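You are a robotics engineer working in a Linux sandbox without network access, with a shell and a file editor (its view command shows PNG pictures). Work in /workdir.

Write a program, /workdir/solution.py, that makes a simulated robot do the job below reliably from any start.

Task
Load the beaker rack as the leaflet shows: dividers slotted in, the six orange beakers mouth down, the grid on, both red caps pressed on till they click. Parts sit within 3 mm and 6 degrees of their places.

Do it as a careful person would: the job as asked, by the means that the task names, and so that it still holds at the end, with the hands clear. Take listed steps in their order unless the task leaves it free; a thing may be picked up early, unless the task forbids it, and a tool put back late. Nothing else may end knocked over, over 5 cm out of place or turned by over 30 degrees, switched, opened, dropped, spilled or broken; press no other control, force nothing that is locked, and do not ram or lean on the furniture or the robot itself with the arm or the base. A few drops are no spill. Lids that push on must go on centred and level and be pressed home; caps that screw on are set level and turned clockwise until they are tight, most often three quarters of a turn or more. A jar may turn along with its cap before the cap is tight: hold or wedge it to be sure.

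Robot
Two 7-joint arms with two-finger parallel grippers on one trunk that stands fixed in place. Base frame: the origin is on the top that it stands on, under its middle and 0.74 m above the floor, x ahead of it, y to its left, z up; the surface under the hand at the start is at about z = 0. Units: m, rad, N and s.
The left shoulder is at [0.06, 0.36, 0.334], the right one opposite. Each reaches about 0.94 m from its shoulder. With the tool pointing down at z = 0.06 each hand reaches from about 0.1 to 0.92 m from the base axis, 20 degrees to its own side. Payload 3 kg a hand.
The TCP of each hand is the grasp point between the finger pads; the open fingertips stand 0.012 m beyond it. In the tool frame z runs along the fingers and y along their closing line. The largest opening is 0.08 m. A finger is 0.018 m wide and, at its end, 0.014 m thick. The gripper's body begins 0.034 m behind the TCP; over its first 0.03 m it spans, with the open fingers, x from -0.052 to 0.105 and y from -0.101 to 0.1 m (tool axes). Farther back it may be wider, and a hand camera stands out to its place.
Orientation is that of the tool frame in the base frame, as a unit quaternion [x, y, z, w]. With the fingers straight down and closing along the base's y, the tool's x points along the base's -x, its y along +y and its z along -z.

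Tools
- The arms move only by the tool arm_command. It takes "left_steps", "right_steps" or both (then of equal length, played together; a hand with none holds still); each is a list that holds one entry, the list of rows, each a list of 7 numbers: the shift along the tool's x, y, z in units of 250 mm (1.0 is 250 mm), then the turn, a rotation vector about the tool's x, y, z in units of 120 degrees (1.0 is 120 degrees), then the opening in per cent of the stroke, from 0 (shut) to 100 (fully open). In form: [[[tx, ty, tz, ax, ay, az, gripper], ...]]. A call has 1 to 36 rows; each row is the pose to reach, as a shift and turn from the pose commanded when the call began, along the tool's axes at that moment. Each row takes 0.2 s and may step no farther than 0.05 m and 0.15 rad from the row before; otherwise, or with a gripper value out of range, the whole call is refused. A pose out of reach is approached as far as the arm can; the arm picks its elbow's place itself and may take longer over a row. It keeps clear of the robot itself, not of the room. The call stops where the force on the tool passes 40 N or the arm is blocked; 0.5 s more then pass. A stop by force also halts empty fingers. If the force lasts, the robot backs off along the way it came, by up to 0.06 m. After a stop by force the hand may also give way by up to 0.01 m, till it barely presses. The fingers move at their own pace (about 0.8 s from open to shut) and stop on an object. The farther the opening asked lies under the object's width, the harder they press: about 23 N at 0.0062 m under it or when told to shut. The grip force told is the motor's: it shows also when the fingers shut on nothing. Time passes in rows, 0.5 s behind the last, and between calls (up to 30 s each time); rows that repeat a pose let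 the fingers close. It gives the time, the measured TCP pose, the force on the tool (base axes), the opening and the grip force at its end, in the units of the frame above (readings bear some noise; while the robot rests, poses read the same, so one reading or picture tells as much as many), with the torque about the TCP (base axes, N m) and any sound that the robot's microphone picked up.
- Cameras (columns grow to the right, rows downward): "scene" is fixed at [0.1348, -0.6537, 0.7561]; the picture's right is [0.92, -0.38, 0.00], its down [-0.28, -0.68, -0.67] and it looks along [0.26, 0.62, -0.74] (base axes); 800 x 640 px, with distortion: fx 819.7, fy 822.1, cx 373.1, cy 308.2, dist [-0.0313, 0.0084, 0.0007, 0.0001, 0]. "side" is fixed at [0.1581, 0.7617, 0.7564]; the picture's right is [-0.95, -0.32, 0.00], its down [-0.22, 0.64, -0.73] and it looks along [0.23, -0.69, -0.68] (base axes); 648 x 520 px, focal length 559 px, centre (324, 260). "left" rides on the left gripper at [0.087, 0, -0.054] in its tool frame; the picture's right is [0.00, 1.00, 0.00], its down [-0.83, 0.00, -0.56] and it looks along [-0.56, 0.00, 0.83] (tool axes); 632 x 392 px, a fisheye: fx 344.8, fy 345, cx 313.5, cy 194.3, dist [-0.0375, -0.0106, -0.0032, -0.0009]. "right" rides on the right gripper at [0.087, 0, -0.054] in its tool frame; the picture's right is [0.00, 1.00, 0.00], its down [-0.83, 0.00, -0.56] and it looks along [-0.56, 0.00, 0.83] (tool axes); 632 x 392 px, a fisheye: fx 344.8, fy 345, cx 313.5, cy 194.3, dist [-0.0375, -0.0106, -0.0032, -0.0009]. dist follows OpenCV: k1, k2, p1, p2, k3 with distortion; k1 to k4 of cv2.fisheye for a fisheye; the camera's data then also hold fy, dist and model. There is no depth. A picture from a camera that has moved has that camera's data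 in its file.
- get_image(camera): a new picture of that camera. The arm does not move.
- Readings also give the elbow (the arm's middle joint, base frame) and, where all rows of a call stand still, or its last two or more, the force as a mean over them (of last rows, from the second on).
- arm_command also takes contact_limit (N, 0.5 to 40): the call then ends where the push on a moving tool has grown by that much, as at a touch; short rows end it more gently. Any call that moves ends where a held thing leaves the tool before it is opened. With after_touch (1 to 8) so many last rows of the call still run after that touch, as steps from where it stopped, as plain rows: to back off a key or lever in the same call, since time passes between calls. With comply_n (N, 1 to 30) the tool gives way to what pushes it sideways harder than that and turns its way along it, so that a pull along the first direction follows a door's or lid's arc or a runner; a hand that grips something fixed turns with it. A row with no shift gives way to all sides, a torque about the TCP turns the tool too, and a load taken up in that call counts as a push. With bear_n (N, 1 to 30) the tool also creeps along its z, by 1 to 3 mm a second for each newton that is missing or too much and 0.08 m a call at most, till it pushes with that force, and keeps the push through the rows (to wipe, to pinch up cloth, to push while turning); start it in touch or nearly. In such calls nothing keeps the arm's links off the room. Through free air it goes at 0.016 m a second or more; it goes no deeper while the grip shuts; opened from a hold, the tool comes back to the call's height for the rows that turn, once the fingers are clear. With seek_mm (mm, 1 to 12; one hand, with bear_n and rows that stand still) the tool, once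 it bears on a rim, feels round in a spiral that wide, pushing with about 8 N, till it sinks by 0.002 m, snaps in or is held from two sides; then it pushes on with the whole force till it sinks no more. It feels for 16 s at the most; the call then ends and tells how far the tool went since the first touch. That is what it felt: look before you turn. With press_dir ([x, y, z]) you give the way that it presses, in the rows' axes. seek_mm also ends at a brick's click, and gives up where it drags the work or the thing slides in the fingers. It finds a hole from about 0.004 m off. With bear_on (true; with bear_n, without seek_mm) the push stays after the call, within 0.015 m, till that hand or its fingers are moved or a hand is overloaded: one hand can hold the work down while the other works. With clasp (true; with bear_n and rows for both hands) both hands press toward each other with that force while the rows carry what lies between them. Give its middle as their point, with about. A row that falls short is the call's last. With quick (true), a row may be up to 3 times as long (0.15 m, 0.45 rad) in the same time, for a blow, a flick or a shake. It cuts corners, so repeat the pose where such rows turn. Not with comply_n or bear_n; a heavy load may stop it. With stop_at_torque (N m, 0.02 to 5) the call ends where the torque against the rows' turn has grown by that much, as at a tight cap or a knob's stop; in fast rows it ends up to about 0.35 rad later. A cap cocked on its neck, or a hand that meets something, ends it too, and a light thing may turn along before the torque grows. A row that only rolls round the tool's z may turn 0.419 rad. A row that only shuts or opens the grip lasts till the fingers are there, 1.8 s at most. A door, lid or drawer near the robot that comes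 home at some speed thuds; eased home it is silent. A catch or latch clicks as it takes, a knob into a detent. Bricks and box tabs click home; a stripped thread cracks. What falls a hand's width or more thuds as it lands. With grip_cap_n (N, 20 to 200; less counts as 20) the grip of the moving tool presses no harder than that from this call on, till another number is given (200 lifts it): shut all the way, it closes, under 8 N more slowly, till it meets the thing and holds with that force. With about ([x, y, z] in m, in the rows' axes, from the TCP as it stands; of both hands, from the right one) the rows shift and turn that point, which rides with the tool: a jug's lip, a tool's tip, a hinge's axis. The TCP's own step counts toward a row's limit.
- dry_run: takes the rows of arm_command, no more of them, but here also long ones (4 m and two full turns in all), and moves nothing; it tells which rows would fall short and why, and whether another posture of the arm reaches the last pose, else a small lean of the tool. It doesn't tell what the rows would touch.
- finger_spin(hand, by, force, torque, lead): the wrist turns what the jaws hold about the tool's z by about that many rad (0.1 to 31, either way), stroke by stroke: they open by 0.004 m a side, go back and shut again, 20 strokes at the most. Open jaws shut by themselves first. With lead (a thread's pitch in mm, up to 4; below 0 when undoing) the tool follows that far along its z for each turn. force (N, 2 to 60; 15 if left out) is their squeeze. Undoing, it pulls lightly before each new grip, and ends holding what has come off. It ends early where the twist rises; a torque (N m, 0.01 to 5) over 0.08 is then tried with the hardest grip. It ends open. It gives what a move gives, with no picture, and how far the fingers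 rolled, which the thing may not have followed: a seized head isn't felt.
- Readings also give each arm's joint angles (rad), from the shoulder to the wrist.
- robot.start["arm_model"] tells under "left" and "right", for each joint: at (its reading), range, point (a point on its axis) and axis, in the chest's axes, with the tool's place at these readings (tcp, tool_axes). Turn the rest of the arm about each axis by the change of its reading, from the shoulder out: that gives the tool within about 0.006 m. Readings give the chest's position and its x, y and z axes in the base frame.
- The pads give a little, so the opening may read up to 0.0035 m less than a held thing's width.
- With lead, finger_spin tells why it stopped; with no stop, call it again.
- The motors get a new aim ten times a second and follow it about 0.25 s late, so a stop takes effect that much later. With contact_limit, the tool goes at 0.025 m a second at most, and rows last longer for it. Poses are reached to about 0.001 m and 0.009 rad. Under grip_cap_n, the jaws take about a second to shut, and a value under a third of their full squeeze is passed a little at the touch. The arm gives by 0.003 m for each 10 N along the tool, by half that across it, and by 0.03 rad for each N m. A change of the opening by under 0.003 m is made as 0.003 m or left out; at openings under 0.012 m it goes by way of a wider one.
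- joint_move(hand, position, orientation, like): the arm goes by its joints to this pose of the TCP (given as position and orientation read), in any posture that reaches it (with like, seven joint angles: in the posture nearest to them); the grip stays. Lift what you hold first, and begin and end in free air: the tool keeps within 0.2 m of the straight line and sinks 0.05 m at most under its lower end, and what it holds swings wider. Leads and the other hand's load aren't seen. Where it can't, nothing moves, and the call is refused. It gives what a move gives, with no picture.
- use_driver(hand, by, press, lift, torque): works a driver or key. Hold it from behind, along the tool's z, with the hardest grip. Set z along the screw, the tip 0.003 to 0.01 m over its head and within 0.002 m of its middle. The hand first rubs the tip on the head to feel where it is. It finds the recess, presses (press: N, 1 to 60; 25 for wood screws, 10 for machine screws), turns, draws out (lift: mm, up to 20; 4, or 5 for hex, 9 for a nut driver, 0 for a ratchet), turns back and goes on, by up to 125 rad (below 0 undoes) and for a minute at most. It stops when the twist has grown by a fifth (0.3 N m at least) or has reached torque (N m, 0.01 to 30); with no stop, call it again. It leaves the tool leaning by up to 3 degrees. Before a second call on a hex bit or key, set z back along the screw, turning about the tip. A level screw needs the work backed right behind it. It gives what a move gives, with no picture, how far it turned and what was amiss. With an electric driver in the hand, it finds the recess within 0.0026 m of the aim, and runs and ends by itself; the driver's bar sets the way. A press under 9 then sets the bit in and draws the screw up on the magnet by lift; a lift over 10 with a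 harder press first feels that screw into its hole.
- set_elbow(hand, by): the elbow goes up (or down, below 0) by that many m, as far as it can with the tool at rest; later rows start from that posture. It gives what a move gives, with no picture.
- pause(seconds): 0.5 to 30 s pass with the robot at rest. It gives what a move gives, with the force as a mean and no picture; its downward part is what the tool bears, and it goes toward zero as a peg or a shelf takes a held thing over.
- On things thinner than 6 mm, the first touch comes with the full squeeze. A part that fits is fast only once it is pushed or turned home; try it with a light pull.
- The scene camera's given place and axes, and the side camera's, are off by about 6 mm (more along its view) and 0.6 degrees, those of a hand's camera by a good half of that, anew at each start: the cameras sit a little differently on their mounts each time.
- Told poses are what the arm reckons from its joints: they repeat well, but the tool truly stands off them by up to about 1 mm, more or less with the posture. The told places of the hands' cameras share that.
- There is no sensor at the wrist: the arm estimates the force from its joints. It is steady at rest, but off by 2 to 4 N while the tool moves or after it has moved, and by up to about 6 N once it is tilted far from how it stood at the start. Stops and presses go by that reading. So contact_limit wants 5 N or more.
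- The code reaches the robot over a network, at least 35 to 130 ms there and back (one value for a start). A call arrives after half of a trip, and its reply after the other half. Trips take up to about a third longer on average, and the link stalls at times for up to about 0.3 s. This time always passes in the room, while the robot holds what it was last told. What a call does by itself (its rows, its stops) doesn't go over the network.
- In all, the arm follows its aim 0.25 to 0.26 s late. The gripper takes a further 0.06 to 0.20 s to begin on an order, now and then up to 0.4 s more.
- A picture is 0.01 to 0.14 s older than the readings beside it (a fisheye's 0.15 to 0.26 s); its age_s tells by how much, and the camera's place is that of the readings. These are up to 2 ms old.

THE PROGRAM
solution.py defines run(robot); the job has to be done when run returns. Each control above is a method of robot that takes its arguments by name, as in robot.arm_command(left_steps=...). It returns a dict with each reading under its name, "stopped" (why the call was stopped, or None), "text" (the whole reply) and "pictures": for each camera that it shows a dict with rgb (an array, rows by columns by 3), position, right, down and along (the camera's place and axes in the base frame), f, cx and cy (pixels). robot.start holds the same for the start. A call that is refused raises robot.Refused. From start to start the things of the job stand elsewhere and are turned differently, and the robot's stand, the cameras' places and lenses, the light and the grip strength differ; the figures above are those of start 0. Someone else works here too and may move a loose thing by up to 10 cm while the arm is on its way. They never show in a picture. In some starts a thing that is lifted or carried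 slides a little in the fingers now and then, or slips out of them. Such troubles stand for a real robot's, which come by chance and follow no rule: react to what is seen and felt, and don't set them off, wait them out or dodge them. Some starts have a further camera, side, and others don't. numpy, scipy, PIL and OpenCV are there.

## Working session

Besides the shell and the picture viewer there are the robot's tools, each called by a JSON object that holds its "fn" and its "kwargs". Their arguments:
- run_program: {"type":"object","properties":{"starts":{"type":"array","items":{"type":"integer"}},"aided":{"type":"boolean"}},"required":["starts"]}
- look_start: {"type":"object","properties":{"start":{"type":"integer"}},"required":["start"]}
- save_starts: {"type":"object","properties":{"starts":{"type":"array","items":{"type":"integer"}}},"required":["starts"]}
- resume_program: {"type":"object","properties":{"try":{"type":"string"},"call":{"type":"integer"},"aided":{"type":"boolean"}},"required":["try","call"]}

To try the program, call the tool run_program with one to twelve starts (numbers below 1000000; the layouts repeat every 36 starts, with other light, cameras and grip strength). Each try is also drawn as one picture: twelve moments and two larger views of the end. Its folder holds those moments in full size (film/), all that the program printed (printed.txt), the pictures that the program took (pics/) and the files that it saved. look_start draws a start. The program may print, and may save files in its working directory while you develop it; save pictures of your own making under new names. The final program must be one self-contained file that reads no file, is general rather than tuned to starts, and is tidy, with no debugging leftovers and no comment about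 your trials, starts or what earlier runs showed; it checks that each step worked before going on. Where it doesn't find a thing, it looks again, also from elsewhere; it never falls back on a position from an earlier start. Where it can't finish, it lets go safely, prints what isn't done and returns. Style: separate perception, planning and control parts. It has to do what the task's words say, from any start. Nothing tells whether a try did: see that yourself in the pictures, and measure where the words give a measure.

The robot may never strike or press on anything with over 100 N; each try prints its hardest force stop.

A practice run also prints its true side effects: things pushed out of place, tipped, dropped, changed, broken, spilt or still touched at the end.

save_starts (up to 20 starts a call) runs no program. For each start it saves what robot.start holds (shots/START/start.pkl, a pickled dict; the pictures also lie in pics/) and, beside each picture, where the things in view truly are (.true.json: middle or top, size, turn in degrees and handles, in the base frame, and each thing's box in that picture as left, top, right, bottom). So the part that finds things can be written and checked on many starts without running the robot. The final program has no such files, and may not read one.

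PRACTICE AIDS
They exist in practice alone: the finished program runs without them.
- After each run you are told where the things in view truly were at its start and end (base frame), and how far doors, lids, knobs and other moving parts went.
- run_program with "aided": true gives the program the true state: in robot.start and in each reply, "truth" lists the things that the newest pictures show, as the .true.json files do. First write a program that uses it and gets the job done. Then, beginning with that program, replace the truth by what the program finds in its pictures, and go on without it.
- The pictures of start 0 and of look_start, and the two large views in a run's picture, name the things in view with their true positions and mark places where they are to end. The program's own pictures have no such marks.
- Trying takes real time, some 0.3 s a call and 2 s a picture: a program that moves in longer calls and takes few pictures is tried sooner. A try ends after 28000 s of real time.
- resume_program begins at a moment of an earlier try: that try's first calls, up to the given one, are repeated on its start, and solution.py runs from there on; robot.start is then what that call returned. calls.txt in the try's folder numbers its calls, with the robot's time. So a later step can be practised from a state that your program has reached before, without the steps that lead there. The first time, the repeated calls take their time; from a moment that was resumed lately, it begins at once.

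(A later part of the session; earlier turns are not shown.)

```bash
cd /workdir; sed -n 1,330p src/30_perception.py
```

```text
# =============================================================================
# Perception
# =============================================================================

TABLE_TINT = np.array([0.85, 1, 0.85])
WORKSPACE = rectangle(0.45, 0.9, 0.45, 0.15)
FAINT_EDGE = 3.0


class Camera:
    """A hand's fisheye camera: its lens, its colour cast and its place on the hand."""

    def __init__(self, picture):
        self.mount = CAMERA_MOUNT
        self.focal = np.array([picture["f"], picture["fy"]])
        self.centre = np.array([picture["cx"], picture["cy"]])
        self.distortion = np.r_[picture["dist"][::-1], 1]
        self.gains = None
        self.size = picture["rgb"].shape[1::-1]
        pixels = np.dstack(np.meshgrid(*map(np.arange, self.size)))
        self.usable = self.frames(pixels)
        flat = (pixels - self.centre) / self.focal
        angles = np.linspace(0, 1.3, 200)
        angle = np.interp(np.linalg.norm(flat, axis=2), angles * np.polyval(self.distortion, angles ** 2), angles)
        self.rays = np.dstack([unit(flat) * np.sin(angle)[..., None], np.cos(angle)])

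    def project(self, points):
        radius = np.hypot(points[..., 0], points[..., 1]) + 1e-12
        angle = np.minimum(np.arctan2(radius, points[..., 2]), 1.4)
        scale = angle * np.polyval(self.distortion, angle ** 2) / radius
        return points[..., :2] * scale[..., None] * self.focal + self.centre

    def frames(self, pixels):
        """Which pixels lie in the part of the picture that the lens draws well."""
        inside = ((pixels > 3) & (pixels < np.subtract(self.size, 4))).all(-1)
        return inside & (np.linalg.norm((pixels - self.centre) / self.focal, axis=-1) < 0.95)

    def balance(self, rgb):
        """The picture without its colour cast, which the first sight of the table tells."""
        rgb = rgb.astype(np.float32)
        if self.gains is None:
            hue, saturation, _ = cv2.split(cv2.cvtColor(rgb, cv2.COLOR_RGB2HSV))
            table = np.median(rgb[(hue > 62) & (hue < 170) & (saturation > 0.08)], axis=0)
            self.gains = (TABLE_TINT * table[1] / table).astype(np.float32)
        return rgb * self.gains


class Viewpoint:
    """A hand's camera at a pose of the tool."""

    def __init__(self, camera, tool, opening):
        self.camera, self.tool = camera, tool
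        self.hand = placed(grown(BODY_SOLIDS[:1], 0.003) + grown(finger_solids(opening), 0.0015), tool)

    @property
    def pose(self):
        return self.tool @ self.camera.mount

    @property
    def eye(self):
        return self.pose[:3, 3]

    def project(self, points):
        return self.camera.project(apply(inverse(self.pose), points))

    def shows(self, points, blockers=()):
        """Which points are in the picture and in front of the hand and the blockers."""
        shown = self.camera.frames(self.project(points))
        for solid in [*self.hand, *blockers]:
            if shown.any():
                shown[shown] = ~solid.hides(self.eye, points[shown])
        return shown

    def depth(self, solids):
        """For each pixel the distance to the nearest of the solids, 9 m where there is none."""
        coarse = self.camera.rays[1::3, 1::3]
        rays = coarse.reshape(-1, 3) @ self.pose[:3, :3].T
        depth = np.full(len(rays), 9, np.float32)
        for solid in solids:
            enter, leave = solid.span(self.eye, rays)
            depth = np.where(enter < np.minimum(leave, depth), enter, depth)
        depth = cv2.erode(np.float32(depth).reshape(coarse.shape[:2]), np.ones((3, 3)))
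        return cv2.resize(depth, self.camera.size, interpolation=cv2.INTER_NEAREST_EXACT)

    def clear(self, blockers):
        """The pixels that show none of the hand and the blockers."""
        return np.float32((self.depth([*self.hand, *blockers]) > 1) & self.camera.usable)


class View(Viewpoint):
    """A picture from a hand's camera, with the tool's pose at that moment."""

    def __init__(self, camera, rgb, tool, opening):
        super().__init__(camera, tool, opening)
        self.rgb = camera.balance(rgb)

    @cached_property
    def gradient(self):
        smooth = cv2.GaussianBlur(self.rgb, (0, 0), 0.7)
        return [cv2.Sobel(smooth, -1, *order, ksize=3) / 8 for order in ((1, 0), (0, 1))]

    @cached_property
    def colours(self):
        smooth = cv2.GaussianBlur(self.rgb, (0, 0), 0.8)
        hue, saturation, value = cv2.split(cv2.cvtColor(smooth, cv2.COLOR_RGB2HSV))
        red, green, blue = cv2.split(smooth + 4)
        table = (green > 1.07 * red) & (green > 1.07 * blue)
        light = np.median(value[table]) if table.any() else 100
        masks = {"table": table,
                 "covered": ~table,
                 "blue": (blue > 1.25 * red) & (blue > 1.1 * green),
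                 "orange": ndimage.binary_fill_holes((hue > 13) & (hue < 40) & (saturation > 0.45)),
                 "red": ndimage.binary_fill_holes((wrap(hue + 3, 360) ** 2 < 256) & (saturation > 0.35) & (value > 25)),
                 "wood": (hue > 18) & (hue < 46) & (saturation > 0.22) & (saturation < 0.62),
                 "dark": ~table & (saturation < 0.3) & (value < 0.62 * light),
                 "pale": ~table & (saturation < 0.22) & (value > 0.62 * light)}
        return {name: mask.astype(np.float32) for name, mask in masks.items()}

    def tint(self, colour, points):
        """How much of a colour the picture has at the points."""
        return sample(self.colours[colour], self.project(points)[None])[0]


def sample(image, pixels):
    """An image read between its pixels; the pixels come as rows by columns by 2."""
    return cv2.remap(image, pixels.astype(np.float32), None, cv2.INTER_LINEAR)


class Outline:
    """The edges of a thing that one view should show, and how they shift with its pose."""

    def __init__(self, thing, view, frame, blockers):
        shape, self.view = thing.shape, view
        points, first, second = shape.edges.transpose(1, 0, 2)
        sight = unit(apply(inverse(thing.pose), view.eye) - points)
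        front, rear = (first * sight).sum(1) > 0, (second * sight).sum(1) > 0
        crease = front & rear & shape.creased & (np.maximum(first[:, 2], second[:, 2]) > 0.9)
        sense = np.where(np.where(crease, first[:, 2] > 0.9, front), 1, -1)
        kept = (front != rear) | crease
        along = (unit(np.cross(first, second)) * sense[:, None])[kept] @ thing.pose[:3, :3].T
        points = apply(thing.pose, points[kept])
        shown = view.shows(points, blockers)
        for solid in thing.solids:
            shown[shown] = ~solid.hides(view.eye, points[shown], shape.lattice)
        self.points = points = points[shown]
        along = along[shown]

        self.pixels = view.project(points)
        slopes = np.stack([view.project(points + 1e-5 * axis) - self.pixels for axis in np.eye(3)], 2) / 1e-5
        tangents = unit((slopes @ along[:, :, None])[:, :, 0])
        self.normals = np.c_[-tangents[:, 1], tangents[:, 0]]
        axes = frame[:3, :3].T
        motions = [np.broadcast_to(axis, points.shape) for axis in axes]
        motions += [np.cross(axis, points - frame[:3, 3]) for axis in axes]
        self.flow = slopes @ np.stack(motions, 2)
        self.rows = (self.normals[:, None] @ self.flow)[:, 0]
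        self.colour = view.colours[shape.colour] if shape.round else None
        self.signed = shape.contrast is not None
        weights = np.float32(shape.contrast) if self.signed else None
        self.gradient = [image @ weights if self.signed else image for image in view.gradient]

    def strength(self, offsets):
        """How strong the edges are when shifted by the offsets (tries by samples by 2)."""
        across, down = (sample(image, self.pixels + offsets) for image in self.gradient)
        if self.signed:
            return -(across * self.normals[:, 0] + down * self.normals[:, 1])
        return np.linalg.norm(across * self.normals[:, :1] + down * self.normals[:, 1:], axis=2)

    def score(self, steps):
        """How well the edges fit after each of the steps of the pose."""
        total = []
        for chunk in np.array_split(steps, len(steps) // 2000 + 1):
            strength = self.strength(np.einsum("nij,kj->kni", self.flow, chunk))
            total.append((strength / (np.abs(strength) + 2 * FAINT_EDGE)).sum(1))
        return np.concatenate(total)

    def match(self, window):
        """For each sample the distance to the best edge nearby, and that edge's weight."""
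        offsets = np.arange(-window - 0.5, window + 0.6, 0.5)
        profile = self.strength(offsets[:, None, None] * self.normals)
        low, middle, high = profile[:-2], profile[1:-1], profile[2:]
        peaks = np.where((middle > low) & (middle >= high), middle, 0)
        best = (peaks / (1 + (offsets[1:-1, None] / window) ** 2)).argmax(0), np.arange(profile.shape[1])
        bend = np.minimum((low + high - 2 * middle)[best], -1e-6)
        distance = offsets[1:-1][best[0]] + np.clip(0.25 * (low - high)[best] / bend, -0.5, 0.5)
        strength = np.maximum(peaks[best], 0)
        if self.colour is not None:
            strength *= sample(self.colour, (self.pixels + (distance[:, None] - 2.5) * self.normals)[None])[0]
        return distance, strength ** 2 / (strength ** 2 + FAINT_EDGE ** 2)


@dataclass(eq=False)
class Sighting(Thing):
    """A fitted thing, with the number of edge samples in view and the fit's information matrix."""

    count: int = 0
    information: np.ndarray = None


class Fit:
    """Moves a guessed thing until its edges lie on those of the pictures.

    `spread` says how far the guess may be off in each of the six freedoms of the
    frame, which is the thing's own unless another is given.
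    """

    def __init__(self, guess, views, spread, blockers=(), frame=None):
        self.guess, self.views, self.blockers = guess, views, blockers
        self.spread = np.asarray(spread, float)
        self.frame = guess.pose if frame is None else frame

    def pose(self, offset):
        return self.frame @ twist(offset) @ inverse(self.frame) @ self.guess.pose

    def outlines(self, offset):
        thing = Thing(self.guess.shape, self.pose(offset))
        outlines = [Outline(thing, view, self.frame, self.blockers) for view in self.views]
        return [outline for outline in outlines if len(outline.pixels) > 5]

    def refine(self, offset=np.zeros(6), windows=(3, 2, 1.5, 1.5)):
        for window in windows:
            outlines = self.outlines(offset)
            if not outlines:
                return Sighting(self.guess.shape, self.guess.pose)
            rows = np.vstack([outline.rows for outline in outlines])
            distance, weight = np.hstack([outline.match(window) for outline in outlines])
            step = np.zeros(6)
            for scale in (window, 1, 0.6, 0.6):
                weighted = rows.T * weight / (1 + ((distance - rows @ step) / scale) ** 2)
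                information = weighted @ rows + np.diag(self.spread ** -2)
                step = np.linalg.solve(information, weighted @ distance - offset / self.spread ** 2)
            offset = offset + step
        support = np.mean((np.abs(distance - rows @ step) < 1.2) & (weight > 0.3))
        return Sighting(self.guess.shape, self.pose(offset), support, len(rows), information)

    def search(self, *freedoms):
        """Sweep through the spread of these freedoms and refine the most promising places."""
        outlines, freedoms = self.outlines(np.zeros(6)), list(freedoms)
        if not outlines:
            return Sighting(self.guess.shape, self.guess.pose)
        rows = np.vstack([outline.rows for outline in outlines])
        counts = np.percentile(np.abs(rows[:, freedoms]), 80, axis=0) * self.spread[freedoms] / 1.5 + 0.5
        counts /= max(1, np.prod(2 * counts + 1) * len(rows) / 1e7) ** (1 / len(freedoms))
        lattice = np.meshgrid(*[np.linspace(-1, 1, 2 * math.ceil(count) + 1) for count in counts])
        steps = np.zeros((lattice[0].size, 6))
        steps[:, freedoms] = np.stack(lattice, -1).reshape(-1, len(freedoms)) * self.spread[freedoms]
        scores = sum(outline.score(steps) for outline in outlines).reshape(lattice[0].shape)
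        peaks = np.flatnonzero((scores == ndimage.maximum_filter(scores, 5)) & (scores >= scores.max() * 0.6))
        peaks = peaks[np.argsort(-scores.flat[peaks])][:4]
        return plainest([self.refine(steps[peak]) for peak in peaks] or [self.refine()])


def footprint(solids, points, z):
    """The distance of the solids from points of the table raised to that height."""
    return np.min([solid.distance(points + z * Z) for solid in solids], axis=0)


class Plan:
    """Views laid flat on level planes over a part of the table."""

    def __init__(self, views, outline, blockers=(), cell=0.003):
        self.views, self.blockers, self.cell = views, blockers, cell
        axes = [np.arange(low, high, cell) for low, high in zip(outline.min(0), outline.max(0))]
        self.points = np.dstack(np.meshgrid(*axes, [0.0], indexing="ij"))
        corners = np.int32((outline - outline.min(0)) / cell)[:, ::-1]
        self.within = cv2.fillConvexPoly(np.zeros(self.points.shape[:2], np.uint8), corners, 1)
        self.clear = [view.clear(blockers) for view in views]

    def layers(self, colour, z):
        """For each view, where that plane has the colour, and where it is seen at all."""
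        for view, clear in zip(self.views, self.clear):
            pixels = view.project(self.points + z * Z)
            yield sample(view.colours[colour] * clear, pixels), sample(clear, pixels)

    def share(self, colour, z):
        coloured, seen = np.sum(list(self.layers(colour, z)), axis=0)
        return coloured / np.maximum(seen, 1), np.minimum(seen, 1)

    def candidates(self, shape, rests, least, most):
        """Places where the shape's sections have its colour and their borders have not.

        `rests` are the poses to try at the origin; the best places come first.
        """
        levels = shape.levels
        shares = [self.share(shape.colour, z) for z in levels]
        radius = np.linalg.norm(shape.skin[:, :2], axis=1).max()
        span = np.arange(-(cells := math.ceil((radius + 0.015) / self.cell)), cells + 1) * self.cell
        local = np.dstack(np.meshgrid(span, span, [0.0], indexing="ij"))
        scores = []
        for rest in rests:
            sums = np.zeros((4, *self.points.shape[:2]), np.float32)
            for z, (share, seen) in zip(levels, shares):
                distance = footprint(placed(shape.solids, rest), local, z)
                for k, part in enumerate((distance < 0.0005, (distance > 0.004) & (distance < 0.012))):
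                    kernel = np.float32(part / max(part.sum(), 1) / len(levels))
                    sums[2 * k] += cv2.filter2D(share, -1, kernel, borderType=cv2.BORDER_CONSTANT)
                    sums[2 * k + 1] += cv2.filter2D(seen, -1, kernel, borderType=cv2.BORDER_CONSTANT)
            scores.append(sums[0] / np.maximum(sums[1], 0.6) - 0.6 * sums[2] / np.maximum(sums[3], 0.3))
        best, score = np.argmax(scores, axis=0), np.max(scores, axis=0) * self.within
        found = []
        while len(found) < most and score.max() > least:
            index = np.unravel_index(score.argmax(), score.shape)
            thing = Thing(shape, pose(self.points[index]) @ rests[best[index]], score[index])
            found.append(thing)
            score[footprint(thing.solids, self.points, levels[0]) < 0.015] = 0
            score[np.linalg.norm(self.points - self.points[index], axis=2) < 0.8 * radius] = 0
        return found


def adjust_mount(camera, sightings):
    """Set the camera's place on its hand so that its (view, sighting) pairs of one thing agree."""
    before = camera.mount
    seen = [inverse(view.pose) @ sighting.pose for view, sighting in sightings]
    wander = np.diag(np.repeat([0.0002, 0.0004], 3) ** 2)
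    weights = [np.linalg.cholesky(np.linalg.inv(np.linalg.inv(sighting.information) + wander)).T
               for _, sighting in sightings]

    def misfit(unknowns):
        mount, thing = before @ twist(unknowns[:6]), sightings[0][1].pose @ twist(unknowns[6:])
        errors = [weight @ untwist(inverse(view.tool @ mount @ relative) @ thing)
                  for (view, _), relative, weight in zip(sightings, seen, weights)]
        return np.concatenate(errors + [untwist(inverse(CAMERA_MOUNT) @ mount) / np.repeat([0.005, 0.015], 3)])

    result = least_squares(misfit, np.zeros(12), loss="soft_l1", f_scale=2, x_scale=0.001)
    camera.mount = before @ twist(result.x[:6])
    return sightings[0][1].pose @ twist(result.x[6:])


FIXED = 1e-4
ROUGH = (0.01, 0.01, 0.002, 0.01, 0.01, 0.06)
```

```bash
cd /workdir; sed -n 330,604p src/30_perception.py
```

```text
ROUGH = (0.01, 0.01, 0.002, 0.01, 0.01, 0.06)
NEAR = (0.004, 0.004, 0.001, 0.005, 0.005, 0.03)
SLID = (0.006, 0.006, 1e-5, 1e-5, 1e-5, 0.04)
TUMBLED = (0.005, 0.005, 0.005, 0.1, 0.1, 0.1)
UPRIGHT = 6 * DEGREE


def locate(guess, views, spread, blockers=()):
    """Fit a thing that rests somewhere near its guess."""
    turning = not guess.shape.round or lean(guess.pose) > UPRIGHT
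    spread = [*spread[:5], spread[5] if turning else FIXED]
    fit = Fit(guess, views, spread, blockers, pose(guess.pose[:3, 3]))
    return fit.search(*(0, 1, 5)[:2 + turning])


def plain(sighting, least=0.55):
    return sighting.count >= 20 and sighting.support >= least


def plainest(sightings):
    return max(sightings, key=lambda sighting: sighting.support * (sighting.count >= 20))


def calibrate(camera, views, rack):
    """Calibrate a camera on views of the rack; give the rack, or None if the views disagree."""
    wide, narrow = (0.015, 0.015, 0.008, 0.03, 0.03, 0.08), (0.004, 0.004, 0.003, 0.03, 0.03, 0.02)
    rack = plainest(locate(rack, [view], wide) for view in views)
    before = camera.mount
    for spread in (wide, narrow, narrow):
        sightings = [locate(rack, [view], spread) for view in views]
        least = max(0.75, max(sighting.support for sighting in sightings) - 0.12)
        pairs = [pair for pair in zip(views, sightings) if plain(pair[1], least)]
        if len(pairs) < 3:
            break
        rack = Thing(RACK, adjust_mount(camera, pairs))
    else:
        if len(pairs) > 3 and max(gap(rack.pose, sighting.pose)[0] for _, sighting in pairs) < 0.0015:
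            return rack
    camera.mount = before
    return None


def turns(shape, step=5 * DEGREE):
    return [turn(Z, angle) for angle in np.arange(0, shape.symmetry or step, step)]


def find(shape, plan, most):
    """Fits of upright things of a shape to what the plan's views show."""
    return [locate(guess, plan.views, ROUGH, plan.blockers) for guess in plan.candidates(shape, turns(shape), 0.3, most)]


class Traces:
    """A volume that tells where all views show a colour that no known thing accounts for."""

    HEIGHT = 0.18

    def __init__(self, colour, views, outline, known, backdrop):
        self.low = np.r_[outline.min(0), 0]
        high = np.r_[outline.max(0), self.HEIGHT]
        self.cell = max(0.003, (np.prod(high - self.low) / 6e5) ** (1 / 3))
        axes = [np.arange(low, top, self.cell) for low, top in zip(self.low, high)]
        self.points = np.stack(np.meshgrid(*axes, indexing="ij"), -1).reshape(len(axes[0]), -1, 3)
        solids = backdrop + [solid for thing in known for solid in thing.solids]
        alike = backdrop + [solid.grown(0.002) for thing in known if thing.shape.colour == colour
                            for solid in thing.solids]
        total = count = 0
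        for view in views:
            coloured = view.colours[colour]
            telling = view.clear([]) * (1 - coloured * (view.depth(alike) < 1))
            pixels = view.project(self.points)
            in_front = np.linalg.norm(self.points - view.eye, axis=2) < sample(view.depth(solids), pixels) + 0.003
            total = total + sample(telling * (2 * coloured - 1), pixels) * in_front
            count = count + sample(telling, pixels) * in_front
        self.volume = (total / np.maximum(count, 0.6 * len(views))).reshape(list(map(len, axes)))

    def score(self, shape, poses):
        points = carried(shape.skin[::len(shape.skin) // 150 + 1], poses)
        indices = (points - self.low).transpose(2, 0, 1) / self.cell
        below = np.maximum(-points[..., 2].min(1) - 0.001, 0)
        return ndimage.map_coordinates(self.volume, indices, order=1, mode="nearest").mean(1) - 30 * below

    def candidates(self, shape, most=3):
        """For the largest patches, the pose in which the shape covers most of the colour."""
        labels, _ = ndimage.label(self.volume > 0.6, np.ones((3, 3, 3)))
        sizes = np.bincount(labels.flat)[1:]
        random = np.random.default_rng(0)
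        for label in 1 + np.argsort(-sizes)[:most]:
            middles = random.choice(self.points.reshape(-1, 3)[labels.flatten() == label], 8000)
            turned = Rotation.random(len(middles), rng=random)
            for scale in np.geomspace(1, 0.06, 10):
                poses = np.tile(np.eye(4), (len(middles), 1, 1))
                poses[:, :3, :3], poses[:, :3, 3] = turned.as_matrix(), middles - turned.apply(shape.middle)
                scores = self.score(shape, poses)
                best = np.repeat(np.argsort(-scores)[:60], 60)
                steps = scale * random.normal(size=(len(best), 6)) * random.random((len(best), 1))
                middles, turned = middles[best] + 0.02 * steps[:, :3], Rotation.from_rotvec(0.3 * steps[:, 3:]) * turned[best]
            if scores.max() > 0.15:
                yield Thing(shape, poses[scores.argmax()], scores.max())


def settle(guess, views, blockers):
    """Fit a thing that may lie in any way; which end is which is decided by its edges."""
    shape = guess.shape
    rests = [pose(rotation=guess.pose[:3, :3]) @ turn(X, angle) for angle in (0, math.pi)]
    if shape is CAP:
        rests += [np.eye(4), turn(X, math.pi)]
        rests += [turn(Z, angle * DEGREE) @ turn(X, math.pi / 2) for angle in range(0, 360, 30)]
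    sightings = []
    for rest in rests:
        frame = pose(guess.middle) @ rest
        spread = (*TUMBLED[:5], FIXED if shape.round else TUMBLED[5])
        fit = Fit(Thing(shape, frame @ pose(-shape.middle)), views, spread, blockers, frame)
        sightings += [fit.refine(windows=(6, 5, 4, 3, 2, 1.5, 1.5)), fit.search(0, 1, 2)]
    best = plainest(sightings)
    if shape.round:
        best.pose = levelled(best.pose)
    return best


def in_hand(load, views, tool, spread, blockers=()):
    """Fit a held thing, whose pose is in the tool frame; it can slide and swing between the pads."""
    sighting = Fit(Thing(load.shape, tool @ load.pose), views, spread, blockers, tool).search(0, 2, 4)
    sighting.pose = inverse(tool) @ sighting.pose
    return sighting


class Bench:
    """What is known to be where."""

    PARTS_HEIGHT = 0.118

    def __init__(self, fixed):
        self.fixed = fixed
        self.table = WORKSPACE
        self.bare = np.empty((0, 3))
        self.leaflets = []
        self.rack = self.stand = None
        self.loose = []
        self.seated = {}
        self.unknown_height = 0.28

    def part(self, place):
        return Thing(place.shape, self.rack.pose @ self.seated.get(place, place.pose))

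    def things(self, *without):
        """All known things but the given things and the parts in the given places."""
        things = [thing for thing in (self.rack, self.stand, *self.loose) if thing and thing not in without]
        return things + [self.part(place) for place in self.seated if place not in without]

    def tall(self):
        return self.fixed + [solid for leaflet in self.leaflets for solid in leaflet.solids]

    def solids(self, *without):
        return self.tall() + [solid for thing in self.things(*without) for solid in thing.solids]

    def height(self):
        """The height over which a hand passes clear of all but the tall things."""
        return max(self.PARTS_HEIGHT, self.unknown_height, *(thing.skin[:, 2].max() for thing in self.loose))

    def backdrop(self):
        """The robot's bases and the leaflets' faces, whose prints must not be taken for parts."""
        return grown(self.fixed + [leaflet.solids[0] for leaflet in self.leaflets], 0.004)

    def vacant(self, shape):
        return [place for place in PLACES if place.shape is shape and place not in self.seated]

    def lying(self, shape):
        return [thing for thing in self.loose if thing.shape is shape]

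    def missing(self, shape):
        return len(self.vacant(shape)) - len(self.lying(shape))

    def on_rack(self, thing):
        return (np.abs(apply(inverse(self.rack.pose), thing.skin)[:, :2]) < RACK_INSIDE).all(1).any()

    def replace(self, old, new=None):
        self.loose = [thing for thing in self.loose if thing is not old] + ([new] if new else [])

    def admit(self, sightings, least=0.62):
        """Take in the plain sightings of missing things that are not known already."""
        for sighting in sorted(sightings, key=lambda s: -s.support):
            known = any(sighting.overlaps(thing) for thing in self.things() if thing.shape.colour == sighting.shape.colour)
            if plain(sighting, least) and self.missing(sighting.shape) > 0 and not known:
                self.loose.append(sighting)

    def plan(self, views, cell):
        return Plan(views, self.table, self.backdrop(), cell)

    def read_table(self, views):
        """Find the table's outline, its bare places and the leaflets that stand on it."""
        plan = Plan(views, WORKSPACE, cell=0.008)
        labels, _ = ndimage.label(ndimage.binary_opening(plan.share("table", 0)[0] > 0.6, iterations=2))
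        top = plan.points[(labels > 0) & (np.bincount(labels.flat)[labels] * plan.cell ** 2 > 0.015)]
        if not len(top):
            raise Setback("the table is not in sight")
        self.table = cv2.convexHull(np.float32(top[:, :2]))[:, 0]
        plan = Plan(views, self.table, cell=0.008)
        plan.within[np.abs(plan.points[..., 0] - self.table[:, 0].max() + 0.2) > 0.1] = 0
        self.leaflets = []
        for guess in plan.candidates(LEAFLET, [turn(Z, angle * DEGREE) for angle in range(-12, 13, 3)], 0.45, 4):
            leaflet = locate(guess, views, (0.03, 0.06, 0.003, FIXED, 0.02, 0.06))
            if plain(leaflet, 0.4) and not any(leaflet.overlaps(other) for other in self.leaflets):
                self.leaflets.append(leaflet)

    def read_bare(self, views):
        """Note the places where something could be set down, were no part in the way."""
        plan = self.plan(views, 0.008)
        bare = np.max([coloured for coloured, _ in plan.layers("table", 0)], axis=0) > 0.5
        for thing in self.loose:
            bare |= footprint(thing.solids, plan.points, 0.002) < 0.03
        room = ndimage.distance_transform_edt(np.pad(bare * plan.within, 1))[1:-1, 1:-1] * plan.cell
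        self.bare = plan.points[::4, ::4][room[::4, ::4] > 0.05]

    def guess_rack(self, views):
        guesses = self.plan(views, 0.005).candidates(RACK, turns(RACK), 0.2, 1)
        return guesses[0] if guesses else None

    def read_rack(self, views, blockers=()):
        """Follow a small slide of the rack; tell whether the views show it there."""
        rack = locate(self.rack, views, SLID, self.solids(self.rack) + list(blockers))
        note("  rack", rack.count, round(rack.support, 2), between(self.rack.pose, rack.pose))  #DEV
        if plain(rack, 0.6):
            self.rack = rack
        return self.rack is rack

    def read_stand(self, views):
        """Find the stand and the dividers in its slots."""
        best = (0, None, [])
        for guess in self.plan(views, 0.005).candidates(STAND, turns(STAND), 0.25, 3):
            for quarter in (0, math.pi / 2):
                stand = locate(Thing(STAND, guess.pose @ turn(Z, quarter)), views, (0.02, 0.02, *ROUGH[2:5], 0.14))
                if plain(stand, 0.4):
                    dividers = [self._slotted(stand.pose @ shift(0, y, STAND_TOP), views) for y in STAND_SLOTS]
                    mark = stand.support + sum(plain(divider, 0.62) for divider in dividers)
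                    best = max(best, (mark, stand, dividers), key=lambda entry: entry[0])
        if best[1] and not any(best[1].overlaps(thing) for thing in self.things(self.stand)):
            self.stand = best[1]
            self.admit(best[2])

    @staticmethod
    def _slotted(slot, views):
        long, short = (locate(Thing(shape, slot), views, (0.01, 0.01, *NEAR[2:])) for shape in DIVIDERS)
        return long if long.support > short.support - 0.05 else short

    def read_upright(self, shape, views):
        """Look for missing things of a shape that stand as they did at first."""
        if self.missing(shape) > 0 and shape in DIVIDERS:
            self.read_stand(views)
        elif self.missing(shape) > 0:
            found = find(shape, self.plan(views, 0.003 if shape.round else 0.004), len(self.vacant(shape)) + 3)
            self.admit(thing for thing in found if not self.on_rack(thing))

    def forget_moved(self, views):
        """Forget the loose beakers and caps whose places lack their colour; give what was forgotten."""
        moved = []
        for thing, view in itertools.product(self.loose, views):
            if thing.shape.round and thing not in moved:
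                core = (3 * thing.skin + thing.middle) / 4
                shown = view.shows(core, grown(self.solids(thing), 0.003))
                if shown.mean() > 0.6 and view.tint(thing.shape.colour, core[shown]).mean() < 0.55:
                    moved.append(thing)
        self.loose = [thing for thing in self.loose if thing not in moved]
        return moved

    def suspects(self, shape, views, outline):
        """Guesses of things of a shape in any pose within the outline."""
        return Traces(shape.colour, views, outline, self.things(), self.backdrop()).candidates(shape)

    def read_seat(self, place, views):
        """A sighting of the part in its place, and its shift and turn from where it should be."""
        guess = self.part(place)
        seen = locate(guess, views, (0.005, 0.005, FIXED if place.shape is BEAKER else 0.002, 0.002, 0.002, 0.03),
                      self.solids(place))
        error = untwist(inverse(place.pose) @ inverse(self.rack.pose) @ seen.pose)
        return seen, error
```

```bash
cd /workdir; cat src/40_planning.py
```

```text
# =============================================================================
# Planning
# =============================================================================

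JOINT_MARGINS = np.array([0.1, 0.1, 0.1, 0.03, 0.1, 0.12, 0.2])
STRETCHED_ELBOW = 0.95
LINK_RADIUS = 0.065
RAISED_POSTURES = ((-0.3, 0, 2.5, 0, 0.95), (-0.45, 0, 2.3, 0, 1.3), (-0.7, 0, 2.3, 0, 1.55))
STRIDE, SWING = 0.035, 0.13
HEADROOM = 0.017
BACK_OFF = 0.03
STEEP = 0.5
TIGHT = 0.0015
ARM_MARGIN = 0.035


class Arm:
    """The kinematics of one arm, with its elbow kept above the line to the wrist."""

    def __init__(self, start, side):
        model = start["arm_model"][side]
        chest = pose(start["chest position"], np.array(start["chest axes"]).T)
        self.rest = np.array(model["at"])
        self.limits = np.array(model["range"])
        self.points = apply(chest, model["point"])
        self.axes = unit(np.array(model["axis"]) @ chest[:3, :3].T)
        self.tool = chest @ pose(model["tcp"], np.array(model["tool_axes"]).T)
        self.shoulder = self.points[1]

    def forward(self, angles):
        """Tool poses, joint points and joint axes for rows of joint angles."""
        frames = np.tile(np.eye(4), (len(angles), 1, 1))
        points, axes = [], []
        for point, axis, angle in zip(self.points, self.axes, (angles - self.rest).T):
            points.append(frames[:, :3, :3] @ point + frames[:, :3, 3])
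            axes.append(frames[:, :3, :3] @ axis)
            joint = np.tile(np.eye(4), (len(angles), 1, 1))
            joint[:, :3, :3] = Rotation.from_rotvec(angle[:, None] * axis).as_matrix()
            joint[:, :3, 3] = point - joint[:, :3, :3] @ point
            frames = frames @ joint
        return frames @ self.tool, np.stack(points, 1), np.stack(axes, 1)

    def azimuth(self, points):
        away = np.asarray(points)[..., :2] - self.shoulder[:2]
        return np.arctan2(away[..., 1], away[..., 0])

    def solve(self, poses):
        """Joint angles for the poses, and by how much they stay inside their limits."""
        poses = np.asarray(poses)
        sense = np.sign(self.axes[0, 2])
        azimuth = self.azimuth(poses[:, :3, 3])
        angles = np.tile([0, 0.1, 0, 2.2, 0, 0.8, 0], (len(poses), 1))
        angles[:, 0] = sense * azimuth
        angles[:, 6] = sense * (azimuth - np.arctan2(-poses[:, 0, 1], poses[:, 1, 1]))
        moving = [0, 1, 3, 4, 5, 6]
        for _ in range(20):
            tools, points, axes = self.forward(angles)
            spin = poses[:, :3, :3] @ tools[:, :3, :3].transpose(0, 2, 1)
            error = np.c_[(poses - tools)[:, :3, 3], 0.3 * Rotation.from_matrix(spin).as_rotvec()]
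            rows = np.concatenate([np.cross(axes, tools[:, None, :3, 3] - points), 0.3 * axes], 2)
            rows = rows[:, moving]
            normal = rows @ rows.transpose(0, 2, 1) + 1e-4 * np.eye(6)
            step = np.linalg.solve(normal, rows @ error[:, :, None])[:, :, 0]
            angles[:, moving] += step / np.maximum(1, np.abs(step).max(1, keepdims=True) / 0.4)
            angles[:, 3] = np.clip(angles[:, 3], 0.6, 3.3)
        middle = self.limits[6].mean()
        angles[:, 6] = wrap(angles[:, 6] - middle) + middle
        room = np.minimum(angles - self.limits[:, 0], self.limits[:, 1] - angles) - JOINT_MARGINS
        room = np.minimum(room.min(1), angles[:, 3] - STRETCHED_ELBOW)
        return angles, np.where(np.linalg.norm(error, axis=1) < 1e-3, room, -1)

    def sweep(self, postures):
        """Rows of joint angles after the first posture through the others, in steps that the tool may take."""
        fine = np.vstack([np.linspace(a, b, 20, endpoint=False) for a, b in zip(postures, postures[1:])] + postures[-1:])
        tools = self.forward(fine)[0]
        turned = Rotation.from_matrix(tools[:, :3, :3])
        steps = np.max([np.linalg.norm(np.diff(tools[:, :3, 3], axis=0), axis=1) / STRIDE,
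                        (turned[1:] * turned[:-1].inv()).magnitude() / SWING,
                        np.abs(np.diff(fine, axis=0)).max(1) / (1.5 * SWING)], axis=0)
        way = np.r_[0, np.cumsum(steps + 1e-4)]
        return np.array([np.interp(way[-1] * ease(way[-1]), way, joint) for joint in fine.T]).T

    def balls(self, angles):
        """Centres of the balls that cover the links; the first four are at the shoulder."""
        tools, points, axes = self.forward(angles)
        shoulder, upper, elbow, wrist, flange = (points[:, k] for k in (1, 2, 3, 4, 6))
        centres = [shoulder, shoulder + 0.065 * axes[:, 1], shoulder - 0.065 * axes[:, 1]]
        centres += [shoulder + part * (upper - shoulder) for part in (0.3, 0.6, 0.9)]
        centres += [elbow + 0.05 * axes[:, 3], elbow - 0.05 * axes[:, 3]]
        centres += [elbow + part * (wrist - elbow) for part in (0.25, 0.5, 0.75)]
        for across in (0.065, -0.065):
            centres += [wrist + across * axes[:, 5] + back * unit(elbow - wrist) for back in (0, 0.1)]
        centres += [flange - back * tools[:, :3, 2] for back in (0.05, 0.13)]
        return np.stack(centres, 1)

    def solids(self, angles, opening, margin=ARM_MARGIN):
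        angles = np.array([angles])
        hand = placed(hand_solids(opening), self.forward(angles)[0][0])
        return grown(hand + [Solid.ball(centre, LINK_RADIUS) for centre in self.balls(angles)[0]], margin)


def slab(height):
    return Solid.box((-1, 2), (-2, 2), (-1, height))


def nearest(clouds, solids, ample=0.04):
    """For each cloud of points the distance to the nearest solid, up to `ample`."""
    distances = np.full(len(clouds), ample)
    centres = clouds.mean(1)
    reach = np.linalg.norm(clouds - centres[:, None], axis=2).max() + ample
    for solid in solids:
        close = solid.distance(centres) < reach
        if close.any():
            distances[close] = np.minimum(distances[close], solid.distance(clouds[close]).min(1))
    return distances


@dataclass
class Space:
    """What one arm has to keep clear of, and what it carries (in the tool frame)."""

    arm: Arm
    obstacles: list
    opening: float = STROKE
    load: list = field(default_factory=list)

    @cached_property
    def skin(self):
        return np.vstack([hand_skin(round(self.opening, 3))] + [solid.skin(0.012) for solid in self.load])

    def free(self, angles):
        """For each row of joint angles, the distance to the nearest obstacle."""
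        links = nearest(self.arm.balls(angles)[:, 8:], self.obstacles, 0.1) - LINK_RADIUS
        return np.minimum(nearest(carried(self.skin, self.arm.forward(angles)[0]), self.obstacles), links)

    def clearance(self, poses):
        """For each pose: the room left to the joints, and to the obstacles."""
        angles, room = self.arm.solve(poses)
        free = np.full(len(angles), -1.0)
        if (room > 0).any():
            free[room > 0] = self.free(angles[room > 0])
        return room, free

    def route(self, start, goal, margin=0.015):
        """Postures that lead clear of everything from the start's joint angles to the goal's pose, or None."""
        (end,), (room,) = self.arm.solve([goal])
        ends = np.array([start, end])
        first, last = self.free(ends)
        if room < 0 or last < 0:
            return None
        for postures in self._detours(ends):
            angles = self.arm.sweep([start, *postures, end])
            rows = np.arange(len(angles))
            needed = np.minimum(margin, np.minimum(first + 0.003 * rows, last + 0.003 * rows[::-1]) - 0.003)
            if (self.free(angles) > needed).all():
                return [*postures, end]
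        return None

    def _detours(self, ends):
        """Postures to pass between the two ends, from none to the widest detour."""
        yield []
        for rise in (0.03, 0.06, 0.1, 0.16, 0.24):
            angles, room = self.arm.solve(shift(z=rise) @ self.arm.forward(ends)[0])
            yield from (angles[:1][room[:1] > 0], angles[1:][room[1:] > 0], angles[room > 0])
        for posture in RAISED_POSTURES:
            raised = np.c_[ends[:, :1], [posture] * 2, ends[:, 6:]]
            yield from ([raised.mean(0)], raised[:1], raised[1:], raised)


def ease(count):
    """Fractions of a way of `count` full steps, with a gentle start and end."""
    steps = np.array([0.4] + [1.0] * max(0, math.ceil(count - 0.8)) + [0.4])
    return np.cumsum(steps) / steps.sum()


def line(start, goal, stride):
    """Poses along the straight way from start to goal."""
    step = untwist(inverse(start) @ goal)
    count = max(np.linalg.norm(step[:3]) / stride, np.linalg.norm(step[3:]) / SWING)
    return [start @ twist(step * part) for part in ease(count)]


def parking(arm):
    """Where a hand waits out of the other's way."""
    sign = np.sign(arm.shoulder[1])
    return shift(0.33, 0.66 * sign, 0.34) @ downward(45 * DEGREE * sign)


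# ---- where to look from -----------------------------------------------------

def gaze(target, yaw, pitch, distance, aim=(0, 0)):
    """The tool pose that has the target at that distance from its camera, at the aim in its picture."""
    tool = downward(yaw, pitch)
    tool[:3, 3] = target - apply(tool @ CAMERA_MOUNT, distance * unit(np.r_[aim, 1]))
    return tool


def vantages(space, target, distance, aside=False):
    """Clear tool poses from which the camera sees the target: in the middle, or also to a side."""
    aims = ((0, 0), (0.75, 0), (-0.75, 0), (0.6, 0.3), (-0.6, 0.3)) if aside else ((0, 0),)
    poses = np.array([gaze(target, yaw * DEGREE, pitch * DEGREE, reach * distance, aim)
                      for yaw in range(0, 360, 15) for pitch in (-10, 5, 20, 32)
                      for reach in (1, 1.15, 1.35, 1.6) for aim in aims])
    room, free = space.clearance(poses)
    return poses[(room > 0.08) & (free > 0.02)]


def viewpoints(poses, arm, camera, points, blockers, count, taken=()):
    """Those of the tool poses that show the points best, from directions unlike each other and those taken."""
    points = points[::len(points) // 40 + 1]
    target = points.mean(0)
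    eyes = (poses @ camera.mount)[:, :3, 3] - target
    blockers = [solid for solid in blockers if solid.distance(target) < 0.3]
    merit = np.array([Viewpoint(camera, tool, STROKE).shows(points, blockers).mean() for tool in poses])
    merit = 1.5 * merit - 3 * np.linalg.norm(eyes, axis=1)
    directions, chosen = [unit(apply(tool, camera.mount[:3, 3]) - target) for tool in taken], []
    for _ in range(count):
        apart = np.min([np.linalg.norm(unit(eyes) - direction, axis=1) for direction in directions] or [0], axis=0)
        chosen.append(np.argmax(merit + np.minimum(apart, 0.9)))
        directions.append(unit(eyes[chosen[-1]]))
    return by_roll(poses[sorted(set(chosen))], arm)


def spread_out(poses, arm, count):
    """Some of the tool poses that differ most in their turn."""
    turned = Rotation.from_matrix(poses[:, :3, :3])
    low = 3 * poses[:, 2, 3]
    chosen = [np.argmin(low)]
    while len(chosen) < count:
        apart = np.min([(turned * turned[k].inv()).magnitude() for k in chosen], axis=0)
        chosen.append(np.argmax(apart - low))
    return by_roll(poses[sorted(set(chosen))], arm)


def by_roll(poses, arm):
    return poses[np.argsort(arm.solve(poses)[0][:, 6])]


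# ---- how to hold things -----------------------------------------------------

@dataclass(eq=False)
class Grip:
    """A tool pose in the frame of a thing, the thing's width there, and how awkward it is.

    With `graze` the fingertips go down to what the thing lies on.
    """

    tool: np.ndarray
    width: float
    cost: float = 0.0
    graze: bool = False

    @property
    def taking(self):
        return min(STROKE, self.width + (0.012 if self.graze else 0.018))

    @property
    def leaving(self):
        return min(STROKE, max(0.014, self.width + 0.008))


def fitting(shape, grips):
    """The grips in which the hand stays clear of the thing itself."""
    return [grip for grip in grips
            if nearest(apply(grip.tool, hand_skin(round(grip.leaving, 3)))[None], shape.solids)[0] > 0.0005]


@cache
def usual_grips(shape):
    """The grips from above."""
    holds = {LONG_DIVIDER: [(x, 0.049, 0, DIVIDER_THICKNESS, 20 * abs(x)) for x in (0, 0.012, -0.012, 0.05, -0.05)],
             SHORT_DIVIDER: [(sign * x, 0.05, 0, DIVIDER_THICKNESS, 25 * x)
                             for x in (0.018, 0.027, 0.036) for sign in (1, -1)],
             BEAKER: [(0, 0.074, 0, 0.048, 0)],
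             GRID: [(0, 0.021, math.pi / 2, 0.06, 0), (0, 0.021, 0, 0.012, 0.3)],
             CAP: [(0, 0.016, 0, 0.02, 0)]}[shape]
    pitches = {0: 0, 12: 0.1, -12: 0.2, 24: 0.4, -24: 0.6, 36: 0.9}
    return fitting(shape, [Grip(shift(x, 0, z) @ downward(yaw, pitch * DEGREE), width, cost + toll)
                           for x, z, yaw, width, cost in holds for pitch, toll in pitches.items()])


@cache
def other_grips(shape):
    """The grips for things that have fallen over."""
    sweep = [downward(0, pitch * DEGREE) for pitch in range(0, 360, 15)]
    if shape.round:
        holds = {BEAKER: [(0.068, 0, 0.048), (0.055, 0.006, 0.05), (0.04, 0.014, 0.051), (0.015, 0.006, 0.054)],
                 CAP: [(0.01, 0.004, 0.02), (0.01, 0.007, 0.02), (0.012, 0.009, 0.02)]}[shape]
        return fitting(shape, [Grip(shift(z=z) @ tool @ shift(z=-back), width, 1) for z, back, width in holds for tool in sweep])
    if shape is GRID:
        return []
    half, middle = shape.solids[0].half[0] - 0.008, DIVIDER_HEIGHT / 2
    stations = np.linspace(-half, half, 9)
    rim = [(x, z) for x in stations for z in (0.007, DIVIDER_HEIGHT - 0.007)] + [(half, middle), (-half, middle)]
    grips = [Grip(shift(x, 0, z) @ tool, DIVIDER_THICKNESS, 0.8 + 8 * abs(x)) for x, z in rim for tool in sweep]
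    for x, pitch, roll, flip in itertools.product(stations, (0, 15, -15, 30, -30), (0, 9, -9, 18, -18), (0, math.pi)):
        tool = shift(x, 0, middle) @ turn(X, math.pi / 2) @ downward(flip) @ turn(Y, pitch * DEGREE) @ turn(X, roll * DEGREE)
        tips = apply(tool, [(along, across, FINGERTIP) for along in (0.009, -0.009) for across in (middle, -middle)])
        depth = tips[:, 1].reshape(2, 2).max(0).min() - DIVIDER_THICKNESS / 2
        grips.append(Grip(shift(y=-depth) @ tool, DIVIDER_HEIGHT * math.cos(roll * DEGREE),
                          1 + 8 * abs(x) + 0.05 * abs(pitch) + 0.05 * abs(roll), graze=True))
    return fitting(shape, grips)


@cache
def spins(shape):
    """The turns about its own axis that leave a thing as it is."""
    return np.array([turn(Z, angle) for angle in np.arange(0, 2 * math.pi - 0.01, shape.symmetry or 15 * DEGREE)])


def backed_off(tools, distance):
    """The tools drawn back along their pads, as steeply upward as that goes."""
    closing = tools[..., :3, 1]
    backed = tools.copy()
    backed[..., :3, 3] += distance * unit(Z - closing * closing[..., 2:])
    return backed


def lowest(tools, skin):
    return (tools[..., 2, :3] @ skin.T).min(-1) + tools[..., 2, 3]


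def hovering(tools, skin, height):
    """The tools backed off and raised until the skin passes over that height."""
    raised = backed_off(tools, BACK_OFF)
    raised[..., 2, 3] += np.maximum(0, height + HEADROOM - lowest(raised, skin))
    return raised


# ---- what to do next --------------------------------------------------------

@dataclass(eq=False)
class Take:
    """An arm's hold on a thing; `tool` is the grip's pose with the spin that suits the thing where it is."""

    side: str
    thing: Thing
    grip: Grip
    tool: np.ndarray = None
    mark: float = 0.0


@dataclass(eq=False)
class Move:
    """A thing's way to a pose: into its place, to the other hand's grip, or else onto the table."""

    take: Take
    goal: np.ndarray
    mark: float
    place: Place = None
    partner: Grip = None


def best(options):
    return max(options, key=lambda option: option.mark, default=None)


def opposite(side):
    return SIDES[1 - SIDES.index(side)]


class Planner:
    """Chooses things, arms, grips and goals."""

    def __init__(self, arms, bench):
        self.arms, self.bench = arms, bench
        self.parked = {side: arm.solids(arm.solve([parking(arm)])[0][0], STROKE) for side, arm in arms.items()}
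        self.shunned = []

    def shun(self, side, tool):
        """Remember a pose at which an arm met with trouble."""
        self.shunned.append((side, tool))

    def next_move(self, shape):
        """The best thing of a shape to take next, and where to bring it."""
        things = self.bench.lying(shape)
        things = [thing for thing in things if self.bench.on_rack(thing)] or things
        usual = self.takes(things, usual_grips(shape))
        return self.seating(usual) or self.roundabout(usual + self.takes(things, other_grips(shape)))

    def roundabout(self, takes):
        if takes and takes[0].thing.shape.round:
            return self.relay(takes)
        return self.seating(takes) or self.handover(takes)

    def rate(self, side, shape, poses, grips, jaws, without):
        """Marks (grips by poses of a thing) for the room that a hand has there, and on its way there."""
        arm, bench = self.arms[side], self.bench
        tools = poses[None] @ np.array([grip.tool for grip in grips])[:, None]
        marks = np.full(tools.shape[:2], -np.inf)
        steep = tools[..., 2, 2] < -STEEP
        room = np.full(marks.shape, -1.0)
        if steep.any():
            room[steep] = arm.solve(tools[steep])[1]
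        near, height = bench.solids(*without) + [slab(0)], bench.height()
        high = [slab(height), *bench.tall(), *self.parked[opposite(side)]]
        for row in np.flatnonzero((room > 0).any(1)):
            grip, columns = grips[row], np.flatnonzero(room[row] > 0)
            there = backed_off(tools[row, columns], 0.004 * grip.graze)
            low = Space(arm, near, getattr(grip, jaws))
            free = nearest(carried(low.skin, there), near, 0.02)
            if not (free > TIGHT).any():
                continue
            columns, there, free = (values[free > TIGHT] for values in (columns, there, free))
            above = Space(arm, high, STROKE, placed(shape.solids, inverse(grip.tool)))
            top = hovering(there, above.skin, height)
            free = np.minimum(free, low.clearance(there)[1])
            for passed in (backed_off(there, BACK_OFF / 2), backed_off(there, BACK_OFF), (there + top) / 2):
                free = np.minimum(free, nearest(carried(low.skin, passed), near, 0.02))
                local = np.linalg.inv(poses[columns]) @ passed
                free[nearest(carried(low.skin, local), shape.solids) < 0] = -1
            top_room, top_free = above.clearance(top)
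            least = np.minimum(room[row, columns], top_room)
            mark = 2 * np.minimum(free / 0.008, 1) + np.minimum(least / 0.25, 1) + 5 * np.minimum(free, 0.02) + 0.1 * least
            mark -= np.maximum(0, np.linalg.norm(there[:, :3, 3] - arm.shoulder, axis=1) - 0.55)
            marks[row, columns] = np.where((free > TIGHT) & (top_room > 0.02) & (top_free > 0.012), mark, -np.inf)
        for tool in (tool for troubled, tool in self.shunned if troubled == side):
            apart = np.linalg.norm(tools[..., :3, :3] - tool[:3, :3], axis=(2, 3))
            marks -= 1.2 * np.exp(-(apart / 0.6) ** 2) * (np.linalg.norm((tools - tool)[..., :3, 3], axis=2) < 0.03)
        return marks

    def takes(self, things, grips, without=()):
        """For each arm, thing and grip the best spin, the best first."""
        found = []
        for side, thing in itertools.product(self.arms, things if grips else []):
            turned = spins(thing.shape)
            marks = self.rate(side, thing.shape, thing.pose @ turned, grips, "taking", [thing, *without])
            found += [Take(side, thing, grip, turned[row.argmax()] @ grip.tool, row.max() - grip.cost)
                      for grip, row in zip(grips, marks) if row.max() > -np.inf]
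        return sorted(found, key=lambda take: -take.mark)

    def moves(self, takes, poses, without=(), place=None):
        """For the takes that can leave their thing at one of the poses, the best of those poses.

        At a place in the rack it is better if the camera faces the rack's middle.
        """
        found = []
        for side in self.arms:
            own = [take for take in takes if take.side == side]
            grips = list(dict.fromkeys(take.grip for take in own))
            if own:
                marks = self.rate(side, own[0].thing.shape, poses, grips, "leaving", [*(t.thing for t in own), *without])
                tools = poses[None] @ np.array([grip.tool for grip in grips])[:, None]
                outward = ((tools[..., :3, 3] - self.bench.rack.middle) * tools[..., :3, 0]).sum(-1)
                rows = dict(zip(grips, marks + 3 * outward.clip(-0.1, 0.1) * bool(place)))
                found += [Move(take, poses[rows[take.grip].argmax()], take.mark + rows[take.grip].max(), place)
                          for take in own if rows[take.grip].max() > -np.inf]
        return found

    def seating(self, takes, without=()):
        """Share out the vacant places among the things, and begin with the hardest pair."""
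        if not takes:
            return None
        bench, things = self.bench, list(dict.fromkeys(take.thing for take in takes))
        staying = [thing for thing in bench.loose if thing not in [*things, *without]]
        table = []
        for place in bench.vacant(things[0].shape):
            part = bench.part(place)
            open_ = all(thing.distance(part.skin).min() > 0 for thing in staying)
            moves = self.moves(takes, part.pose @ spins(place.shape), without, place) if open_ else []
            table.append([best(move for move in moves if move.take.thing is thing) for thing in things])
        marks = [[move.mark if move else -100 for move in row] for row in table]
        pairs = [table[row][column] for row, column in zip(*linear_sum_assignment(marks, maximize=True))]
        return min(filter(None, pairs), key=lambda move: move.mark, default=None)

    def relay(self, takes):
        """Set a round thing down on bare table so that it is easier to take from there."""
        bench, shape = self.bench, takes[0].thing.shape
        takes = takes[:40]
        things = [take.thing for take in takes]
        room = np.min([solid.distance(bench.bare + 0.004 * Z) for solid in bench.solids(*set(things))], axis=0)
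        reach = np.abs(bench.bare[:, 0] - 0.37) + 0.5 * np.abs(bench.bare[:, 1])
        away = np.linalg.norm(bench.bare - things[0].middle, axis=1)
        order = np.argsort(reach + away - 5 * np.minimum(room, 0.11))
        spots = bench.bare[order[room[order] > 0.055]][:36:2]
        leans = [(0,), (-14, 14) if shape is BEAKER else (-24, -12, 12, 24)]
        if any(lean(thing.pose) > 2 for thing in things):
            leans.append((-93, 93))
        for angles, spot in itertools.product(leans, spots):
            rests = np.array([turn(Y, angle * DEGREE) @ pose(-shape.middle) for angle in angles])
            rests[:, 2, 3] -= lowest(rests, shape.skin)
            move = best(self.moves(takes, (pose(spot) @ spins(shape)[:, None] @ rests).reshape(-1, 4, 4)))
            if move:
                left = [Thing(shape, resting(move.goal))]
                gone = [move.take.thing]
                if (self.seating(self.takes(left, usual_grips(shape), gone), gone) if lean(left[0].pose) < 1
                        else self.takes(left, other_grips(shape), gone)):
                    return move
        return None

    def handover(self, takes):
        """Pass a divider to the other hand, which takes it by its top edge."""
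        if not takes or takes[0].thing.shape not in DIVIDERS:
            return None
        shape, gone = takes[0].thing.shape, [take.thing for take in takes]
        grips = usual_grips(shape)
        seats = np.vstack([self.bench.rack.pose @ place.pose @ spins(shape) for place in self.bench.vacant(shape)])
        seat_marks = {side: self.rate(side, shape, seats, grips, "leaving", gone).max(1) for side in self.arms}
        pairs = []
        for take in takes[:150]:
            holder = placed(hand_solids(take.grip.taking), take.grip.tool)
            for grip, mark in zip(grips, seat_marks[opposite(take.side)]):
                for spin in spins(shape) if mark > -np.inf else ():
                    partner = Grip(spin @ grip.tool, grip.width)
                    free = nearest(apply(partner.tool, hand_skin(partner.taking))[None], holder, 0.02)[0]
                    if free > 0.008:
                        pairs.append(Move(take, None, take.mark + mark - grip.cost + 100 * free, partner=partner))
        for move in sorted(pairs, key=lambda pair: -pair.mark)[:40]:
            move.goal = self.meeting(move)
            if move.goal is not None:
                return move
        return None

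    def meeting(self, move):
        """A pose in the air at which both hands can hold the thing, or None."""
        bench, shape, side = self.bench, move.take.thing.shape, move.take.side
        holder, taker = self.arms[side], self.arms[opposite(side)]
        between = unit(move.take.grip.tool[:3, 2] + move.partner.tool[:3, 2])
        upright = pose(rotation=Rotation.align_vectors([-Z], [between])[0].as_matrix()) @ pose(-shape.middle)
        poses = np.array([shift(x, y, bench.height() + z) @ turn(Z, yaw * DEGREE) @ upright
                          for x in (0.32, 0.4) for y in (-0.12, 0, 0.12) for z in (0.11, 0.16) for yaw in range(0, 360, 15)])
        around = [slab(bench.height()), *bench.tall()]
        held = placed(shape.solids, inverse(move.take.grip.tool))
        rooms = []
        for arm, grip, load in ((holder, move.take.grip, held), (taker, move.partner, [])):
            room, free = Space(arm, around, STROKE, load).clearance(poses @ grip.tool)
            rooms.append(np.where(free > 0.02, np.minimum(room, 0.3), -1))
        room = np.min(rooms, axis=0)
        for index in np.argsort(0.5 * poses[:, 2, 3] - room)[:min(20, np.sum(room > 0.08))]:
            angles = holder.solve([poses[index] @ move.take.grip.tool])[0][0]
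            tools = [poses[index] @ move.partner.tool @ shift(z=-back) for back in (0, 0.03, 0.06)]
            approach, reached = taker.solve(tools)
            links = nearest(taker.balls(approach)[:, 6:], holder.solids(angles, STROKE, 0), 0.1) - LINK_RADIUS
            hands = Space(taker, holder.solids(angles, move.take.grip.taking, 0), move.partner.taking).free(approach)
            if reached.min() > 0.03 and links.min() > 0.015 and hands.min() > 0.006:
                return poses[index]
        return None


def resting(matrix):
    """Where a round thing comes to rest that is let go at this pose."""
    return pose(matrix[:3, 3] * (1, 1, 0)) if lean(matrix) < 1 else matrix
```

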